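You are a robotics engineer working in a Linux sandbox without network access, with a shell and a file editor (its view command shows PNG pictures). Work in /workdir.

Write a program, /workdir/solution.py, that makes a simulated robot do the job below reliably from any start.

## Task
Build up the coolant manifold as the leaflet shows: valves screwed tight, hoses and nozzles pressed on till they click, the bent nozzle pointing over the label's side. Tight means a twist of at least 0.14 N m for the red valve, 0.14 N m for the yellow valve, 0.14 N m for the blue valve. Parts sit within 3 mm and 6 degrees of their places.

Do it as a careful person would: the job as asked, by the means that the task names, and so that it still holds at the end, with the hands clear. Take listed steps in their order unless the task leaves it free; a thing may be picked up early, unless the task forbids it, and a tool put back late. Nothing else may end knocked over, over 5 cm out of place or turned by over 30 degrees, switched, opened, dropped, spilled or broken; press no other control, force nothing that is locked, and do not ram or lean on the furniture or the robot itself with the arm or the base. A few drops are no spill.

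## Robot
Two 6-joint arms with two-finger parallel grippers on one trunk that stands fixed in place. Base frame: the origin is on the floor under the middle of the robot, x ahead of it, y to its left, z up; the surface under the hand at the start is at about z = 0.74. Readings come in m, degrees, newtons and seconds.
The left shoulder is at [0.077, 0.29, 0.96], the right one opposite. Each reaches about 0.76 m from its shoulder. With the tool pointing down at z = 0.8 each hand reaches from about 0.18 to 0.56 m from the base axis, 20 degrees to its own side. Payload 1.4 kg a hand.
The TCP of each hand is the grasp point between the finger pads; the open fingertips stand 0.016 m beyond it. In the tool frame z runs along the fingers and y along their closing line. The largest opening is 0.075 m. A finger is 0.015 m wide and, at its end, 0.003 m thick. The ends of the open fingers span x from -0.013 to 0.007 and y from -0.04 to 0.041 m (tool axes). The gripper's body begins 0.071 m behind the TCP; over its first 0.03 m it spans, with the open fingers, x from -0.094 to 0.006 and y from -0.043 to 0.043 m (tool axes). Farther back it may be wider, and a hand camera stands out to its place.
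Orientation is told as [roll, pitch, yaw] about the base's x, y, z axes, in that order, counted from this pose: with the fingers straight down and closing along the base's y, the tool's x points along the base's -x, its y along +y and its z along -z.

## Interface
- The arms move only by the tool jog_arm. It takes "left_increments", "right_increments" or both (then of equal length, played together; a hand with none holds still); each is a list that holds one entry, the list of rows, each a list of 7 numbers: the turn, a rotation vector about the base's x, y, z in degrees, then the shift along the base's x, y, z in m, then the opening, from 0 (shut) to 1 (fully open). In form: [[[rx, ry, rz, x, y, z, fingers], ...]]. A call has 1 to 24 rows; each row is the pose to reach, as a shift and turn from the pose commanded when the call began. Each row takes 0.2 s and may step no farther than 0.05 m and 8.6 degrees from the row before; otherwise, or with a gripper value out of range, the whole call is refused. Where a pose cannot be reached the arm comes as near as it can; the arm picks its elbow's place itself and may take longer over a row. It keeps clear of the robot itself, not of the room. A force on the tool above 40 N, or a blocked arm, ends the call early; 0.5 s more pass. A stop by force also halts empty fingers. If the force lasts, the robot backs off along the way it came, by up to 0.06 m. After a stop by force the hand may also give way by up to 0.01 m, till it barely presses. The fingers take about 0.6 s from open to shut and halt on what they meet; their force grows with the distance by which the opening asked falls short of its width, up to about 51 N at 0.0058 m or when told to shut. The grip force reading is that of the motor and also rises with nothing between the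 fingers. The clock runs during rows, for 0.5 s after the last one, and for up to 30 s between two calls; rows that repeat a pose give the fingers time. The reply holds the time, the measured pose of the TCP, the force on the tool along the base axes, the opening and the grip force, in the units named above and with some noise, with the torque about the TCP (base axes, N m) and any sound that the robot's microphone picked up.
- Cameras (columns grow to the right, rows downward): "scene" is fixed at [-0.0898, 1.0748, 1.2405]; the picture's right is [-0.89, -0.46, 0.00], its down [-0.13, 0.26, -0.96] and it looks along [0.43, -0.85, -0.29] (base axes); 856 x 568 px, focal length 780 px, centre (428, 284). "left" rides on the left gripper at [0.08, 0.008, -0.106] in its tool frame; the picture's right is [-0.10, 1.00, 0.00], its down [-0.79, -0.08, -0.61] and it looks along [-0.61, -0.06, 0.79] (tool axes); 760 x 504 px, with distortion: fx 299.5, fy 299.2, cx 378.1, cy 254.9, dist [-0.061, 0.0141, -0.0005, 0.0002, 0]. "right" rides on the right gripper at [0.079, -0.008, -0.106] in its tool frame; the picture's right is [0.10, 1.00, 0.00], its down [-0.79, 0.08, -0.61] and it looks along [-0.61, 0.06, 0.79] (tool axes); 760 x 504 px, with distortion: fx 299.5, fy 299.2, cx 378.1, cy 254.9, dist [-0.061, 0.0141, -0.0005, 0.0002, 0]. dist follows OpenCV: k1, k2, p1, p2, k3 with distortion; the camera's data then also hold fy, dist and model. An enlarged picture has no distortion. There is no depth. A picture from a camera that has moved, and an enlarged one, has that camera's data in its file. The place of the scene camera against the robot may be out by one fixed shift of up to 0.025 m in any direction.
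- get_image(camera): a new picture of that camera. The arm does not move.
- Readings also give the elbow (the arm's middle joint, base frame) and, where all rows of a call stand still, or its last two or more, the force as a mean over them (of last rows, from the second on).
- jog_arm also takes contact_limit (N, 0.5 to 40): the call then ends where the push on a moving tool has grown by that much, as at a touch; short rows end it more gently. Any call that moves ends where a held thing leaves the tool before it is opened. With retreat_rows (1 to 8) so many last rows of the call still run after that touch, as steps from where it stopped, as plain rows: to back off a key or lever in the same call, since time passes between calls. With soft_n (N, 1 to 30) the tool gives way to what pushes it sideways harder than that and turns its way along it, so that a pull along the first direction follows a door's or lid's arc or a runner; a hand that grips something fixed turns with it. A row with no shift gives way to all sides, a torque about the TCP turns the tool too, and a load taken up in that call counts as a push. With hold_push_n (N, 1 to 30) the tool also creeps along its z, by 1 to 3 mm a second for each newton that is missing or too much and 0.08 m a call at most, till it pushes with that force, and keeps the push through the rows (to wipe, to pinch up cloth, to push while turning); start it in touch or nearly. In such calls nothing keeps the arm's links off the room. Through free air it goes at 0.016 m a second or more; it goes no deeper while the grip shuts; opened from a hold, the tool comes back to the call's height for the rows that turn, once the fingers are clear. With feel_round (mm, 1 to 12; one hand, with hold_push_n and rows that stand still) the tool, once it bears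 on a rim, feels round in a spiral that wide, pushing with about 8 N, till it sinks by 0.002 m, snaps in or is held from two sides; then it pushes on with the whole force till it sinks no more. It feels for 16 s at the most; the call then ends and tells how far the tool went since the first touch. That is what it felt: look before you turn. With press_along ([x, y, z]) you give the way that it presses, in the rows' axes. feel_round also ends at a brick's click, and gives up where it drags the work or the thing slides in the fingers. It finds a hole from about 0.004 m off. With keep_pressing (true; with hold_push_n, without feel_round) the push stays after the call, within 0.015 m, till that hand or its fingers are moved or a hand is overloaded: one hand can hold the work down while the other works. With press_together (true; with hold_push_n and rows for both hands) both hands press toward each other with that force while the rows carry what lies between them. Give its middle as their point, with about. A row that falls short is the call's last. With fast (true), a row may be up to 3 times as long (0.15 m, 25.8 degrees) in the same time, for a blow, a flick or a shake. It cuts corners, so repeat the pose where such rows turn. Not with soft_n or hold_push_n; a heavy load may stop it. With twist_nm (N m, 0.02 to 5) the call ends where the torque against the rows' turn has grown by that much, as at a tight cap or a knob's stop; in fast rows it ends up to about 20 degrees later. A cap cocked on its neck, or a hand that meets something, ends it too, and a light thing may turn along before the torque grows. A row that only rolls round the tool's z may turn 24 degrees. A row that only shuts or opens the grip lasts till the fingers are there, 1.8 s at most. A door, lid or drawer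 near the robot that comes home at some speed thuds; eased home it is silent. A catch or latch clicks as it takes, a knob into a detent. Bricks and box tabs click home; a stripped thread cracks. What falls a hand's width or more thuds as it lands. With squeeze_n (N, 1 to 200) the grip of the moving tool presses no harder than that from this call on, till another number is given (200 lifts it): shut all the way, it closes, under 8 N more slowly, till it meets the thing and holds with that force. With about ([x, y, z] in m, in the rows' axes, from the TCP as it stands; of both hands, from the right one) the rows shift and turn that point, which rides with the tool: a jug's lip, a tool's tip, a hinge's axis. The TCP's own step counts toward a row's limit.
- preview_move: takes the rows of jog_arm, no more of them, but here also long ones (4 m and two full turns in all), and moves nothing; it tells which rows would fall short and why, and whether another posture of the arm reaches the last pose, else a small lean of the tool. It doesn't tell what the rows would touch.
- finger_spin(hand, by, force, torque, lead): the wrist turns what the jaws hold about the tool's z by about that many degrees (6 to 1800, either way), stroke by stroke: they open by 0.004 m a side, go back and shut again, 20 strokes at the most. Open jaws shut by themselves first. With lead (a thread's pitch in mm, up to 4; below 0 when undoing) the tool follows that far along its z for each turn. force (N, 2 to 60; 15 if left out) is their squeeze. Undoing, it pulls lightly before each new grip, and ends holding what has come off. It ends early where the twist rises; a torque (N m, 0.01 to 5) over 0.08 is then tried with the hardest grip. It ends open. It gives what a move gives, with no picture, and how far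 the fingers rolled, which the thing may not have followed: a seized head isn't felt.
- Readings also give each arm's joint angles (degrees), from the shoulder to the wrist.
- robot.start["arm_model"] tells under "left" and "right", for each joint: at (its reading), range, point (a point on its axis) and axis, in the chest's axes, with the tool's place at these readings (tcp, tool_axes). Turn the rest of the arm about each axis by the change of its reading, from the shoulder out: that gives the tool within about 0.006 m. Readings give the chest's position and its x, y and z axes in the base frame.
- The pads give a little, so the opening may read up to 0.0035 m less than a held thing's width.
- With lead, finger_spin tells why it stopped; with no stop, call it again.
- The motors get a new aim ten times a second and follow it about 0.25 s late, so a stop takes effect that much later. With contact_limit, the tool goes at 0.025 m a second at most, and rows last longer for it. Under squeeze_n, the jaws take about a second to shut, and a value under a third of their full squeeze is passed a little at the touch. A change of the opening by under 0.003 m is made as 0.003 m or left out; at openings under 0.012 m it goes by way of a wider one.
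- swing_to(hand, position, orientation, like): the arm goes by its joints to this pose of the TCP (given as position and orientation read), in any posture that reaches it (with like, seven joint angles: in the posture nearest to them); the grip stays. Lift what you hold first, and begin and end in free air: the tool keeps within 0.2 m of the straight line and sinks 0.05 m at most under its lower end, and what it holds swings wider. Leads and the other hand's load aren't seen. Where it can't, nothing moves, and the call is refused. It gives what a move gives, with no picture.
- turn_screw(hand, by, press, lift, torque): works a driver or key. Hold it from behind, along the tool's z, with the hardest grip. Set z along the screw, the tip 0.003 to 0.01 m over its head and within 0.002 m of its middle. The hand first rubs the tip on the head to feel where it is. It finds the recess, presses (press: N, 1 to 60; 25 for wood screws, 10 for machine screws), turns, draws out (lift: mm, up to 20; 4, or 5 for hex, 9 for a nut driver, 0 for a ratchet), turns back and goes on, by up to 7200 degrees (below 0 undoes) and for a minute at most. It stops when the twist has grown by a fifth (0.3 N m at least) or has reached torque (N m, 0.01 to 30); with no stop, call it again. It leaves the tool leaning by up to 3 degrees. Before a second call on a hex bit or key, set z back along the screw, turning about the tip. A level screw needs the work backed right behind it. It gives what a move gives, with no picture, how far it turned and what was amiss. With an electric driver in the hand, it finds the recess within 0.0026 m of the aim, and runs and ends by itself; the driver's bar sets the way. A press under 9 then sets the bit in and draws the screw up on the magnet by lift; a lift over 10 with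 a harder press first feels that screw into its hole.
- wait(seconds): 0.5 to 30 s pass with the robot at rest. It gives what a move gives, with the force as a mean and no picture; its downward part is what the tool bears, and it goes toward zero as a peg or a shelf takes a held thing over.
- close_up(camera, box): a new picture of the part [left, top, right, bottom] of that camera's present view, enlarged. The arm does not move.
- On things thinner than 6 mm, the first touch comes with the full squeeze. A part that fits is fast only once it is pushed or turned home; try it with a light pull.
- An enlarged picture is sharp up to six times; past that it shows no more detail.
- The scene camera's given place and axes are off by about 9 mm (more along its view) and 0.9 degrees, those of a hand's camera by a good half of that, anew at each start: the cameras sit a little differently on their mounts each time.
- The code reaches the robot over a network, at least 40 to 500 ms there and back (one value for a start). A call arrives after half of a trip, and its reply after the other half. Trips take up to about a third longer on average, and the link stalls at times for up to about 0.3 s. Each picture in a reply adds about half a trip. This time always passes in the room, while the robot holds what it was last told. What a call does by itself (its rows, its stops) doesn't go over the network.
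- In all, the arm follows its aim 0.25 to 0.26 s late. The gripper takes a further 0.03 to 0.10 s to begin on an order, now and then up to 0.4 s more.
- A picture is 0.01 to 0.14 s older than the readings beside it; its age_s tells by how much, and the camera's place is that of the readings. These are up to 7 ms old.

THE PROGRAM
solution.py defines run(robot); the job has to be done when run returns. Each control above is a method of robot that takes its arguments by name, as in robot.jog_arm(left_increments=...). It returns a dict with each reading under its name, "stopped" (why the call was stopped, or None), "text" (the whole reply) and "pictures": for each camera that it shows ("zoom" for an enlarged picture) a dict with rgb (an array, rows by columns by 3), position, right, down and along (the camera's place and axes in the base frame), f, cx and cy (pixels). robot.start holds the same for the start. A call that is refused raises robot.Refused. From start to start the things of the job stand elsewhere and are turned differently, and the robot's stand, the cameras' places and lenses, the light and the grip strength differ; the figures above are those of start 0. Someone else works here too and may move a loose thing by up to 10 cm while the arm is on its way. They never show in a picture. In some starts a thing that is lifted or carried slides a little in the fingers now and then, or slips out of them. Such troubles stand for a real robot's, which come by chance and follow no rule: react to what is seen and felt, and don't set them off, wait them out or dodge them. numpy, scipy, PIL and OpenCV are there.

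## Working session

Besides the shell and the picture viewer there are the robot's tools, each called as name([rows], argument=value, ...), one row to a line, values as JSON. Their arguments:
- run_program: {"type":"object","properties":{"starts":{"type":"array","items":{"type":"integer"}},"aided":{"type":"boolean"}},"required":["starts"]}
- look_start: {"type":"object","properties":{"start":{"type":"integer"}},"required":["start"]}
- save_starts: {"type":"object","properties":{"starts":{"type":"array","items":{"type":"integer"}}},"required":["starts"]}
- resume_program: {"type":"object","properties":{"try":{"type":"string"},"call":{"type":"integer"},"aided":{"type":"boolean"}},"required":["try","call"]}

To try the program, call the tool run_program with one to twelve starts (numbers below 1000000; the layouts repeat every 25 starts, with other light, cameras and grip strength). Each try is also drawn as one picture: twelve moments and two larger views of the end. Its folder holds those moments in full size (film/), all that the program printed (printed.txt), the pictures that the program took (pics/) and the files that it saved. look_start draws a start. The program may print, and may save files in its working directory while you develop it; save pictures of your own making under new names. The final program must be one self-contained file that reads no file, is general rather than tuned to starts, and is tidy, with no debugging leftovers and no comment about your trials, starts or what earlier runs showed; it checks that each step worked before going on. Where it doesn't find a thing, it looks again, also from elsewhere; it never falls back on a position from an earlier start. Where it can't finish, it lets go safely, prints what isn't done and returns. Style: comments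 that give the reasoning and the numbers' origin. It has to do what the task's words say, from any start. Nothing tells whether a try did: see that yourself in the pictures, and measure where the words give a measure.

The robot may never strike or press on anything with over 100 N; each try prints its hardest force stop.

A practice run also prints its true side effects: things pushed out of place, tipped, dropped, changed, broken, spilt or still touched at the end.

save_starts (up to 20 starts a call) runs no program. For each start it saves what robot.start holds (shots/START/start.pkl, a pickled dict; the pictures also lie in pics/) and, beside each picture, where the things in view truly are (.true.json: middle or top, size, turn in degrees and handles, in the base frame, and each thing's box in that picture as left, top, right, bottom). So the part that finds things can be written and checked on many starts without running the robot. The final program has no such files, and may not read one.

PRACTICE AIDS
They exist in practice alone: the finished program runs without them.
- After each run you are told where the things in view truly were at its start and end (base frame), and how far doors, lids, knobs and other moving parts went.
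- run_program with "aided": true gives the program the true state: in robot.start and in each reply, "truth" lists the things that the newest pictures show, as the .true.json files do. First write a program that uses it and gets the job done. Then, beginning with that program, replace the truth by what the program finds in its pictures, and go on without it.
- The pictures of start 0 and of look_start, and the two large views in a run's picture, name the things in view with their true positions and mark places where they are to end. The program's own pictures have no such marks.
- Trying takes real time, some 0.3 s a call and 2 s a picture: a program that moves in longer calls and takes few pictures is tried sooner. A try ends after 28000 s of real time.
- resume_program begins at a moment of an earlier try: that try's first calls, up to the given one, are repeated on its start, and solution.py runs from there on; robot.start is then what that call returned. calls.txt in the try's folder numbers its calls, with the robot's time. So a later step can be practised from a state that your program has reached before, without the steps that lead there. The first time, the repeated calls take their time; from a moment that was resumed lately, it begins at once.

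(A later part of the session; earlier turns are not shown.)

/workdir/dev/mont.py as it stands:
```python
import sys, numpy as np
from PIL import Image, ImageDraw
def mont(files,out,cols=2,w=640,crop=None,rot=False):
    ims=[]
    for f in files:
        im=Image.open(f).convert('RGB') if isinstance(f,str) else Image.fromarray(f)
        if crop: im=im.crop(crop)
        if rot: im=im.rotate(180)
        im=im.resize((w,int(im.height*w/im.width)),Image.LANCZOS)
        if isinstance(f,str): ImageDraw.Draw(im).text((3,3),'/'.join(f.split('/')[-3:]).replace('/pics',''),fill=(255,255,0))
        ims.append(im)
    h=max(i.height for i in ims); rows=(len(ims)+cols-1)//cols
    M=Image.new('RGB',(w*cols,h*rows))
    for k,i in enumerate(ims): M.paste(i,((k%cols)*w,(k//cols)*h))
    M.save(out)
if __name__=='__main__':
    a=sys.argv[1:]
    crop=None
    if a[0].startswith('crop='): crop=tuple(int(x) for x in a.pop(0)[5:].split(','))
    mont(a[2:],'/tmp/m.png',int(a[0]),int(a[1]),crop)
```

```bash
cd /workdir; ls; ls dev; wc -l dev/*.py; ls runs | tail -20
```

```text
dev
pics
runs
shots
solution.py
start0
arm0.py
colstat.py
e1.py
e2.py
e3.py
e4.py
e5.py
e6.py
e7.py
err.pkl
errfit.py
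errfit2.py
exp_base.py
kin.py
lay.py
manfit.py
mk.py
mock.py
mont.py
rect.py
shapefit.py
top.py
vis.py
   77 dev/arm0.py
   26 dev/colstat.py
   14 dev/e1.py
   19 dev/e2.py
   20 dev/e3.py
   20 dev/e4.py
   39 dev/e5.py
   11 dev/e6.py
   25 dev/e7.py
   19 dev/errfit.py
   37 dev/errfit2.py
   29 dev/exp_base.py
   85 dev/kin.py
   12 dev/lay.py
   61 dev/manfit.py
    8 dev/mk.py
   25 dev/mock.py
   20 dev/mont.py
   23 dev/rect.py
   73 dev/shapefit.py
   26 dev/top.py
  224 dev/vis.py
  893 total
007_start0
008_start0
009_start1
010_start1
011_start0
012_start11
013_start13
013_start17
013_start19
013_start22
013_start23
013_start4
014_start13
014_start19
014_start22
014_start4
015_start0
015_start27
015_start30
015_start9
```

```bash
cd /workdir; cat dev/kin.py; cat dev/arm0.py
```

```text
import numpy as np, cv2, pickle, time
from scipy.spatial.transform import Rotation

UP = np.array([0.0, 0.0, 1.0])
TABLE = 0.74
SIDE = {'left': 1.0, 'right': -1.0}
DOWN = np.diag([-1.0, 1.0, -1.0])

def unit(v):
    v = np.asarray(v, float)
    return v / np.linalg.norm(v, axis=-1, keepdims=True)

def rot(vector_deg):
    return Rotation.from_rotvec(vector_deg, degrees=True).as_matrix()

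def rotvec(R):
    return Rotation.from_matrix(R).as_rotvec(degrees=True)

def pose(R=None, p=None):
    R = np.eye(3) if R is None else np.asarray(R)
    p = np.zeros(3) if p is None else np.asarray(p)
    T = np.zeros(np.broadcast_shapes(R.shape[:-2], p.shape[:-1]) + (4, 4))
    T[..., :3, :3], T[..., :3, 3], T[..., 3, 3] = R, p, 1.0
    return T

inv = np.linalg.inv

def apply(T, P):
    return np.asarray(P) @ np.swapaxes(T[..., :3, :3], -1, -2) + (T[..., None, :3, 3] if T.ndim > 2 else T[:3, 3])

def shifted(T, d):
    T = T.copy(); T[..., :3, 3] += d
    return T

UPPER, FORE, FORE_BEND, WRIST = 0.264, 0.2522, 13.76, 0.074
WRIST_IN_TOOL = np.array([-0.044, 0.0, -0.1663])
LIMITS = np.array([[-148, 148], [-88, 118], [13.76, 175], [-88, 88], [-88, 88], [-118, 118]], float)

def fk(hand, q):
    q = np.asarray(q, float)
    a = np.radians(q)
    zero = np.zeros(q.shape[:-1])
    er = np.stack([np.cos(a[..., 0]), np.sin(a[..., 0]), zero], -1)
    et = np.cross(UP, er)
    def ray(t): return np.sin(t)[..., None] * er + np.cos(t)[..., None] * UP
    pitch = a[..., 1] + a[..., 2] + a[..., 3]
    shoulder = np.array([0.06, 0.3 * SIDE[hand], 0.96]) + 0.02 * er
    elbow = shoulder + UPPER * ray(a[..., 1])
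    wrist = elbow + FORE * ray(a[..., 1] + a[..., 2] - np.radians(FORE_BEND))
    R = np.stack([ray(pitch + np.pi / 2), et, ray(pitch)], -1)
    R = R @ Rotation.from_euler('XZ', a[..., 4:6].reshape(-1, 2)).as_matrix().reshape(R.shape)
    return pose(R, wrist + WRIST * ray(pitch) - R @ WRIST_IN_TOOL), elbow, wrist

def ik(hand, T):
    R = T[..., :3, :3]
    w = T[..., :3, 3] + R @ WRIST_IN_TOOL - [0.06, 0.3 * SIDE[hand], 0.96]
    q1 = np.arctan2(w[..., 1], w[..., 0])
    er = np.stack([np.cos(q1), np.sin(q1), 0 * q1], -1)
    z = R[..., :, 2]
    q5 = np.arcsin(np.clip(-(z * np.cross(UP, er)).sum(-1), -1, 1))
    pitch = np.arctan2((z * er).sum(-1), z[..., 2]) % (2 * np.pi)
    n5 = np.cos(pitch)[..., None] * er - np.sin(pitch)[..., None] * UP
    q6 = np.arctan2(-(R[..., :, 1] * n5).sum(-1), (R[..., :, 0] * n5).sum(-1))
    r = np.hypot(w[..., 0], w[..., 1]) - 0.02 - WRIST * np.sin(pitch)
    h = w[..., 2] - WRIST * np.cos(pitch)
    span = np.hypot(r, h)
    bend = np.arccos(np.clip((span ** 2 - UPPER ** 2 - FORE ** 2) / (2 * UPPER * FORE), -1, 1))
    q2 = np.arctan2(r, h) - np.arctan2(FORE * np.sin(bend), UPPER + FORE * np.cos(bend))
    q3 = bend + np.radians(FORE_BEND)
    q = np.degrees(np.stack([q1, q2, q3, pitch - q2 - q3, q5, q6], -1))
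    room = np.minimum(q - LIMITS[:, 0], LIMITS[:, 1] - q)
    room[..., 2] = np.minimum(LIMITS[2, 1] - q[..., 2], (UPPER + FORE - span) * 500)
    return q, room.min(-1)

def read_pose(reply, hand):
    R = Rotation.from_euler('xyz', reply[hand + '_orientation'], degrees=True).as_matrix() @ DOWN
    return pose(R, reply[hand + '_position'])

def read_joints(reply, hand):
    a = np.array(reply[hand + '_joint angles'], float)
    s = -SIDE[hand]
    return np.array([s * a[0], a[1], a[3], a[4], s * (a[5] - 90), s * a[6]])

def tool_pose(p, heading=0.0, lean=0.0, side=0.0):
    return pose(rot([0, 0, heading]) @ rot([side, 0, 0]) @ rot([0, -lean, 0]) @ DOWN, p)
BAND = np.array([0.33, 0.75, 0.95, 1.15, 1.15, 0.9])
def rows_between(T0, poses):
    return np.concatenate([rotvec(poses[:, :3, :3] @ T0[:3, :3].T), poses[:, :3, 3] - T0[:3, 3]], 1)
def subdivide(hand, qs, step, turn):
    out=[qs[0]]
    for a,b in zip(qs[:-1],qs[1:]):
        for n in range(1,400):
            Q=a+np.linspace(0,1,n+1)[:,None]*(b-a); P=fk(hand,Q)[0]
            if np.linalg.norm(np.diff(P[:,:3,3],axis=0),axis=1).max()<step and np.linalg.norm(rotvec(P[1:,:3,:3]@np.swapaxes(P[:-1,:3,:3],1,2)),axis=1).max()<turn: break
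        out+=list(Q[1:])
    return np.array(out)
class Rig:
    def __init__(s, robot):
        s.robot=robot; s.r=robot.start; s.arms={h:Arm(s,h) for h in SIDE}
    def call(s,name,**kw):
        r=getattr(s.robot,name)(**kw)
        if 'time' in r: s.r=r
        return r
class Arm:
    def __init__(s, rig, hand):
        s.rig, s.hand = rig, hand
        s.open = 1.0; s.lag=np.zeros(6); s.band=BAND.copy()
    @property
    def T(s): return read_pose(s.rig.r, s.hand)
    @property
    def q(s): return ik(s.hand,s.T)[0]
    @property
    def force(s): return np.array(s.rig.r[s.hand+'_force'])
    @property
    def gap(s): return s.rig.r[s.hand+'_finger_gap']
    def follow(s, qs, step=0.045, turn=8.2, dead=0.06, hold=0, **kw):
        q0=s.q; lag=s.lag.copy(); cs=[q0+lag]; at=q0.copy()
        for q in qs:
            go=np.abs(q-at)>dead
            lag=np.where(go,np.sign(q-at)*s.band,lag); at=np.where(go,q,at); cs.append(at+lag)
        cs=subdivide(s.hand,cs,step,turn)
        cs=np.vstack([cs]+[cs[-1:]]*hold)
        P=fk(s.hand,cs)[0]
        for k in range(0,len(P)-1,24):
            rows=[[*map(float,r),float(s.open)] for r in rows_between(P[k],P[k+1:k+25])]
            r=s.rig.call('jog_arm',**{s.hand+'_increments':[rows]},**kw)
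            if r['stopped']: s.lag=np.zeros(6); return r
        moved=s.q-q0; left=cs[-1]-s.q; way=np.sign(lag)
        turned=(np.abs(at-q0)>dead)&(np.abs(at-q0)<4)&(way*s.lag<-0.5*s.band)
        s.band=np.where(turned,np.clip(s.band+0.35*way*(at-s.q),0.5*BAND,1.8*BAND),s.band)
        s.lag=np.where(np.abs(at-q0)>dead,way*s.band,s.lag)
        return r
    def joint(s,T,**kw):
        q,m=ik(s.hand,T); assert m>-1,(q,m)
        return s.follow([q],**kw)
    def line(s,T1,step=0.03,turn=6,**kw):
        T0=s.T; rv=rotvec(T1[:3,:3]@T0[:3,:3].T); d=T1[:3,3]-T0[:3,3]
        n=int(max(1,np.ceil(np.linalg.norm(d)/step),np.ceil(np.linalg.norm(rv)/turn)))
        k=np.arange(1,n+1)[:,None]/n
        return s.follow(ik(s.hand,pose(rot(rv*k)@T0[:3,:3],T0[:3,3]+d*k))[0],**kw)
    def grip(s,gap,rows=1,**kw):
        s.open=min(1,gap/0.075)
        return s.rig.call('jog_arm',**{s.hand+'_increments':[[[0,0,0,0,0,0,float(s.open)]]*rows]},**kw)
    def err(s,T1):
        return np.round((s.T[:3,3]-T1[:3,3])*1000,1), np.round(rotvec(s.T[:3,:3]@T1[:3,:3].T),1)
    def shot(s,box=None):
        p=s.rig.call('get_image',camera=s.hand)['pictures'][s.hand] if box is None else s.rig.call('close_up',camera=s.hand,box=[int(b) for b in box])['pictures']['zoom']
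        p['T']=s.T; p['hand']=s.hand; p['gap']=s.gap; p['q']=s.q; p['lag']=s.lag.copy()
        return p
def dump(name,obj):
    pickle.dump(obj,open(name+'.pkl','wb'))
def proj(p,P):
    R=np.array([p['right'],p['down'],p['along']]); q=(P-np.array(p['position']))@R.T
    x=q[...,0]/q[...,2]; y=q[...,1]/q[...,2]
    if 'dist' in p:
        k1,k2,p1,p2,k3=p['dist']; r2=x*x+y*y; s=1+k1*r2+k2*r2*r2
        x,y=x*s+2*p1*x*y+p2*(r2+2*x*x), y*s+p1*(r2+2*y*y)+2*p2*x*y
    return np.stack([p['f']*x+p['cx'],p.get('fy',p['f'])*y+p['cy']],-1)
def boxat(uv,w):
    h=w*504/760
    x=np.clip(uv[0],w/2,760-w/2); y=np.clip(uv[1],h/2,504-h/2)
    return [x-w/2,y-h/2,x+w/2,y+h/2]
```

```bash
cd /workdir; cat dev/vis.py; cat dev/manfit.py
```

```text
from kin import *
#BEGIN
def ramp(x, zero, one):
    return np.clip((x - zero) / (one - zero), 0.0, 1.0)


def chroma(rgb):
    logs = np.log(rgb + 4.0)
    return logs[..., 0] - logs[..., 1], logs[..., 2] - logs[..., 1]


def likeness(rgb, colour, cast):
    u, v = chroma(rgb)
    u, v = u - cast[0], v - cast[1]
    hue, strength = np.degrees(np.arctan2(v, u)), np.hypot(u, v)
    green = -(0.86 * u + 0.51 * v)
    if colour == 'red':
        return ramp(hue, -40, -28) * ramp(hue, 30, 15) * ramp(strength, 0.2, 0.5)
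    if colour == 'yellow':
        return ramp(hue, -115, -100) * ramp(hue, -58, -68) * ramp(strength, 0.35, 0.7)
    if colour == 'brass':
        return ramp(hue, -115, -100) * ramp(hue, -40, -52) * ramp(strength, 0.35, 0.7)
    if colour == 'blue':
        return ramp(hue, 85, 105) * ramp(hue, 170, 150) * ramp(strength, 0.15, 0.35)
    if colour == 'wood':
        return ramp(hue, -76, -68) * ramp(hue, -28, -38) * ramp(strength, 0.15, 0.3) * ramp(strength, 1.3, 1.0)
    if colour == 'bench':
        return ramp(green, 0.09, 0.16) * ramp(np.abs(0.51 * u - 0.86 * v), 0.22, 0.12)
    if colour == 'grey':
        return ramp(green, 0.18, 0.10) * ramp(strength, 0.28, 0.16)
    return np.ones_like(u)


def colour_cast(rgb):
    smooth = cv2.blur(rgb.astype(np.float32), (3, 3))[::2, ::2]
    u, v = chroma(smooth)
    green = (u < -0.08) & (u > -0.45) & (v < -0.03) & (v > -0.4) & (smooth[..., 1] > 70)
    return np.array([np.median(u[green]) + 0.2, np.median(v[green]) + 0.12])


class Picture:
    def __init__(self, data, cast):
        self.rgb = data['rgb'].astype(np.float32)
        self.smooth = cv2.GaussianBlur(self.rgb, (0, 0), 0.7)
        self.size = np.array(self.rgb.shape[1::-1])
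        self.f = np.array([data['f'], data.get('fy', data['f'])])
        self.centre = np.array([data['cx'], data['cy']]) - 0.5
        self.dist = data.get('dist')
        self.cast = cast
        self.maps = {}

    def project(self, P):
        xy = P[..., :2] / np.maximum(P[..., 2:], 0.005)
        if self.dist is not None:
            k1, k2, p1, p2, _ = self.dist
            x, y = xy[..., 0], xy[..., 1]
            r2 = np.minimum(x * x + y * y, 3.0)
            s = 1 + k1 * r2 + k2 * r2 * r2
            xy = np.stack([x * s + 2 * p1 * x * y + p2 * (r2 + 2 * x * x),
                           y * s + 2 * p2 * x * y + p1 * (r2 + 2 * y * y)], -1)
        return xy * self.f + self.centre

    def ray(self, uv):
        uv = np.asarray(uv, float)
        xy = (uv - self.centre) / self.f
        for _ in range(6):
            P = np.concatenate([xy, np.ones_like(xy[..., :1])], -1)
            xy = xy + (uv - self.project(P)) / self.f
        return P

    def inside(self, uv, border=0):
        return ((uv >= border) & (uv <= self.size - 1 - border)).all(-1)

    def map(self, colour):
        if colour not in self.maps:
            self.maps[colour] = likeness(self.smooth, colour, self.cast).astype(np.float32)
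        return self.maps[colour]


def sample(image, uv):
    uv = uv.astype(np.float32)
    return cv2.remap(image, uv[..., 0], uv[..., 1], cv2.INTER_LINEAR, borderMode=cv2.BORDER_REPLICATE)


def lathe(profile_mm, n=32):
    a = np.arange(n) * 2 * np.pi / n
    z, r = np.array(profile_mm, float).T / 1000
    r = r[:, None] * (1 + (1 - np.cos(np.pi / n)) * 2 / 3)
    return np.stack(np.broadcast_arrays(r * np.cos(a), r * np.sin(a), z[:, None]), -1).reshape(-1, 3)


def block(x, y, z):
    return np.array([[a, b, c] for a in x for b in y for c in z], float) / 1000


def placed(body, T):
    return [(apply(T, points), colour) for points, colour in body]


def draw(mask, uv, value=1):
    hull = cv2.convexHull(np.clip(uv, -4000, 4000).astype(np.float32))
    cv2.fillConvexPoly(mask, np.round(hull * 8).astype(np.int32), value, shift=3)


def silhouette(picture, body, X):
    mask = np.zeros(picture.rgb.shape[:2], np.uint8)
    for points, _ in body:
        P = apply(X, points)
        P = P[P[:, 2] > 0.01]
        if len(P) > 3:
            draw(mask, picture.project(P))
    return mask


def outline(picture, body, X, hidden=None, count=260):
    rims = []
    mask = silhouette(picture, [piece for piece in body if piece[1] != 'metal'], X)
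    for points, colour in body:
        P = apply(X, points)
        if colour is None or P[:, 2].min() < 0.02:
            continue
        order = cv2.convexHull((P[:, :2] / P[:, 2:]).astype(np.float32), returnPoints=False).ravel()
        ring = points[np.append(order, order[0])]
        run = np.append(0, np.cumsum(np.linalg.norm(np.diff(picture.project(apply(X, ring)), axis=0), axis=1)))
        rims.append((ring, run, colour))
    spacing = max(2.0, min(8.0, sum(run[-1] for _, run, _ in rims) / count))
    found = [np.zeros((0, 3)), np.zeros((0, 2)), np.zeros(0, 'U6')]
    for ring, run, colour in rims:
        at = np.arange(0.5 * spacing, run[-1], spacing)[:, None] + [0, -1, 1]
        P = np.stack([np.interp(at, run, ring[:, k], period=run[-1]) for k in range(3)], -1)
        uv = picture.project(apply(X, P.reshape(-1, 3))).reshape(-1, 3, 2)
        along = unit(uv[:, 2] - uv[:, 1] + 1e-9)
        normal = np.stack([along[:, 1], -along[:, 0]], -1)
        keep = picture.inside(uv[:, 0], 4)
        x, y = np.clip(np.round(uv[:, 0] + 2.2 * normal), 0, picture.size - 1).astype(int).T
        keep &= mask[y, x] == 0
        if hidden is not None:
            keep &= hidden[y, x] == 0
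        found = [np.concatenate(pair) for pair in zip(found, (P[keep, 0], normal[keep], np.full(keep.sum(), colour, 'U6')))]
    return found


def find_edges(picture, uv, normal, colours, reach, per_mm):
    deep = int(np.clip(2 * per_mm, 3, 20))
    steps = np.arange(-reach - deep - 1, reach + deep + 2)
    line = uv[:, None] + steps[:, None] * normal[:, None]
    along = normal[:, None, ::-1] * [1, -1]
    rgb = sum(sample(picture.smooth, line + k * along) for k in (-1, 0, 1)) / 3
    root = np.sqrt(rgb + 10)
    slope = np.linalg.norm(np.roll(root, -1, 1) - np.roll(root, 1, 1), axis=2)
    same = np.zeros(line.shape[:2])
    for colour in set(colours):
        same[colours == colour] = likeness(rgb[colours == colour], colour, picture.cast)

    def at(values, offset):
        return values[:, deep + 1 + offset:][:, :2 * reach + 1]

    def most(values, offsets):
        return np.maximum.reduce([at(values, k) for k in offsets])

    before, here, after = at(slope, -1), at(slope, 0), at(slope, 1)
    sharp = np.maximum(here - np.minimum(at(slope, -3), at(slope, 3)), 0)
    coloured = (np.minimum(here / 1.2, 1 + here / 20) * (0.03 + most(same, (-3, -2)))
                * (1 - 0.93 * at(same, 3)))
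    plain = (np.minimum(sharp / 0.5, 1 + sharp / 20) * (0.25 + 0.75 * most(same, range(-deep, -1)))
             * (1 - 0.5 * at(same, 3)))
    if deep > 5:
        plain *= 1 - 0.6 * ramp(most(slope, range(4, deep * 2 // 3 + 1)), 0.3, 0.7)
    score = np.where(np.isin(colours, ('grey', 'metal'))[:, None], plain, coloured)
    score *= (here >= before) & (here >= after) & (here > 0.2)
    offsets = np.arange(-reach, reach + 1)
    score *= np.exp(-0.75 * (offsets / reach) ** 2)
    best = score.argmax(1)
    rows = np.arange(len(best))
    a, b, c = before[rows, best], here[rows, best], after[rows, best]
    shift = offsets[best] + np.clip(0.5 * (a - c) / np.minimum(a - 2 * b + c, -1e-6), -0.5, 0.5)
    return shift, np.minimum(score[rows, best] * 2.5, 1.0)


def nudge(X, step):
    return X @ pose(Rotation.from_rotvec(step[:3]).as_matrix(), step[3:])


def departure(X0, X):
    D = inv(X0) @ X
    return np.r_[Rotation.from_matrix(D[:3, :3]).as_rotvec(), D[:3, 3]]


def edge_terms(picture, body, X, hidden, reach):
    points, normal, colours = outline(picture, body, X, hidden)
    if not len(points):
        return np.zeros((0, 6)), np.zeros(0), np.zeros(0)
    uv = picture.project(apply(X, points))
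    per_mm = picture.f[0] / np.median(apply(X, points)[:, 2]) / 1000
    shift, weight = find_edges(picture, uv, normal, colours, reach, per_mm)
    motions = [np.cross(axis, points) for axis in np.eye(3)] + list(np.eye(3))
    J = np.stack([((picture.project(apply(X, points + 1e-6 * m)) - uv) * normal).sum(1) / 1e-6 for m in motions], 1)
    return J, shift, weight


def fit(views, body, X, spread, reaches=(12, 8, 5, 3, 3, 3), X0=None):
    X0 = X if X0 is None else X0
    prior = inv(spread)
    for reach in reaches:
        J, shift, weight = (np.concatenate(t) for t in zip(*[edge_terms(p, body, X, h, reach) for p, h in views]))
        step, off = np.zeros(6), departure(X0, X)
        for scale in (reach, reach / 2, max(reach / 4, 0.7), max(reach / 6, 0.6)):
            w = weight / (1 + ((shift - J @ step) / scale) ** 2) ** 2 / max(2.0, reach / 2) ** 2
            H = (J.T * w) @ J + prior
            step = np.linalg.solve(H, (J.T * w) @ shift - prior @ off)
        X = nudge(X, step)
    good = (np.abs(shift - J @ step) < 1.3) & (weight > 0.3)
    return X, inv(H), good.sum() / max(len(good), 20)
#END
def camera_pose(p):
    R=np.array([p['right'],p['down'],p['along']]).T; u,_,v=np.linalg.svd(R)
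    return pose(u@v,p['position'])
def overlay(picture,body,X,hidden=None,img=None,reach=3):
    img=picture.rgb.astype('u1').copy() if img is None else img
    P,n,c=outline(picture,body,X,hidden)
    if not len(P): return img
    uv=picture.project(apply(X,P)); s,w=find_edges(picture,uv,n,c,reach,picture.f[0]/np.median(apply(X,P)[:,2])/1000)
    for a,b,ww in zip(uv,s,w): cv2.circle(img,tuple(np.round(a*8).astype(int)),10,(0,255,255) if abs(b)<1.3 and ww>.3 else (255,0,255),-1,shift=3)
    return img
import sys; sys.path.insert(0,'/workdir/dev')
from vis import *
from mont import mont
import itertools
np.set_printoptions(precision=2,suppress=True,linewidth=200)
#BEGIN
def man(p):
    b=[(lathe([(p['h'],p['r']),(p['t']-p['c'],p['r']),(p['t'],p['r']-p['c'])])+[0,y,0],c) for y,c in ((0.076,'red'),(0,'yellow'),(-0.076,'blue'))]
    return b+[(block([-p['w'],p['w']],[-p['l'],p['l']],[p['ph'],p['h']]),'metal'),(block([-p['pw'],p['pw']],[-p['pl'],p['pl']],[0,p['ph']]),'metal')]
P0=dict(h=27.9,r=16,t=40.15,c=0.65,w=19.6,l=105.6,pw=23.7,pl=130.6,ph=3)
def blobs(pic,colour,C,z,least=20):
    n,lab,st,c=cv2.connectedComponentsWithStats((pic.map(colour)>0.5).astype('u1'))
    ok=[i for i in range(1,n) if st[i,4]>least]
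    if not ok: return []
    r=pic.ray(c[ok])@C[:3,:3].T; t=(z-C[2,3])/r[:,2]
    return [(C[:3,3]+t[k]*r[k],st[i,4]*(t[k]/pic.f[0])**2) for k,i in enumerate(ok) if t[k]>0]
def find_man(pic,C):
    B=[[p for p,a in blobs(pic,c,C,0.774) if 2e-4<a<2.5e-3] for c in ('red','yellow','blue')]; best=None
    for r,y,b in itertools.product(*B):
        e=np.linalg.norm(r+b-2*y)+0.3*abs(np.linalg.norm(r-b)-0.152)
        if e<0.02 and (best is None or e<best[0]): best=(e,r,y,b)
    if best is None: return None
    e,r,y,b=best; s=0.152/np.linalg.norm(r-b); y=C[:3,3]+(y-C[:3,3])*s; d=unit(r-b)
    return pose(np.stack([np.cross(d,UP),d,UP],1),y-0.034*UP)
def fingers(pic,C,T,gap):
    body=[(np.vstack([block([-15,9],[s*(gap*500-4),s*(gap*500+8)],[20]),block([-94,9],[s*(gap*500-4),s*(gap*500+36)],[-71])]),None) for s in (1,-1)]+[(block([-94,8],[-50,50],[-100,-66]),None)]
    return silhouette(pic,body,inv(C)@T)
#STOP
if __name__=='__main__':
  L=pickle.load(open('/workdir/runs/012_start11/log.pkl','rb')); V=[]
  for n,t,w,z in L:
    if n!='manifold': continue
    cast=colour_cast(w['rgb']); pw=Picture(w,cast); pz=Picture(z,cast); C=camera_pose(w); M=find_man(pw,C)
    if M is None: continue
    X,_,q=fit([(pw,fingers(pw,C,w['T'],0.075))],man(P0)[:3],inv(C)@M,np.diag([.06]*3+[.01]*3)**2,(6,4,3,3))
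    hid=fingers(pz,C,w['T'],0.075)
    X,_,q2=fit([(pz,hid)],man(P0)[:3],X,np.diag([.06]*3+[.01]*3)**2,(6,4,3,3)); V.append([pz,X,hid,C]); print(q,q2)
  p=dict(P0); K=list(p)
  for it in range(14):
    A=[];B=[];W=[]; body=man(p); re=12 if it<4 else 6 if it<8 else 3
    for vi,(pic,X,hid,C) in enumerate(V):
      for piece in body:
        Pp,nrm,col=outline(pic,[piece],X,hid|silhouette(pic,[b for b in body[:3 if piece is not body[4] else 4] if b is not piece and (piece[1]=='metal')],X)); 
        if not len(Pp): continue
        uv=pic.project(apply(X,Pp)); J,sh,w=edge_terms(pic,[piece],X,hid|silhouette(pic,[b for b in body[:3 if piece is not body[4] else 4] if b is not piece and (piece[1]=='metal')],X),re); Js=[]
        i=[k for k,b in enumerate(body) if b is piece][0]
        for k in K:
            ds=[np.array([cv2.pointPolygonTest(cv2.convexHull(pic.project(apply(X,bb[i][0])).astype('f')),tuple(map(float,a)),True) for a in uv]) for bb in (body,man({**p,k:p[k]+0.05}))]
            Js.append((ds[1]-ds[0])/0.05)
        a=np.zeros((len(Pp),len(K)+6*len(V))); a[:,:len(K)]=np.array(Js).T; a[:,len(K)+6*vi:len(K)+6*vi+6]=J
        A.append(a);B.append(sh);W.append(w)
    A,B,W=np.vstack(A),np.concatenate(B),np.concatenate(W); x=np.zeros(A.shape[1])
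    pr=np.r_[np.ones(len(K))*.3,np.ones(6*len(V))*10]; off=np.r_[[p[k]-P0[k] for k in K],np.zeros(6*len(V))]
    for sc in (re,re/2,re/3): 
        w=W/(1+((B-A@x)/sc)**2)**2; x=np.linalg.solve((A.T*w)@A+np.diag(pr),(A.T*w)@B-pr*off)
    for j,k in enumerate(K): p[k]+=x[j]
    for vi,v in enumerate(V): v[1]=nudge(v[1],x[len(K)+6*vi:][:6])
  print('inl %.2f'%((abs(B-A@x)<1.3).mean()),' '.join('%s=%.2f'%kv for kv in p.items()))
  for v in V: M=v[3]@v[1]; print(M[:3,3]*1000,rotvec(M[:3,:3]))
  A=np.vstack([np.c_[np.eye(3),-(v[3][:3,:3]@apply(v[1],[0,0,0.035]))] for v in V]); b=np.concatenate([v[3][:3,3] for v in V]); x=np.linalg.lstsq(A,b,rcond=None)[0]; print('scale',x*1000,(A@x-b).reshape(-1,3)*1000)
  mont([overlay(v[0],man(p),v[1],v[2]) for v in V[:2]],'/tmp/m.png',2,700)
```

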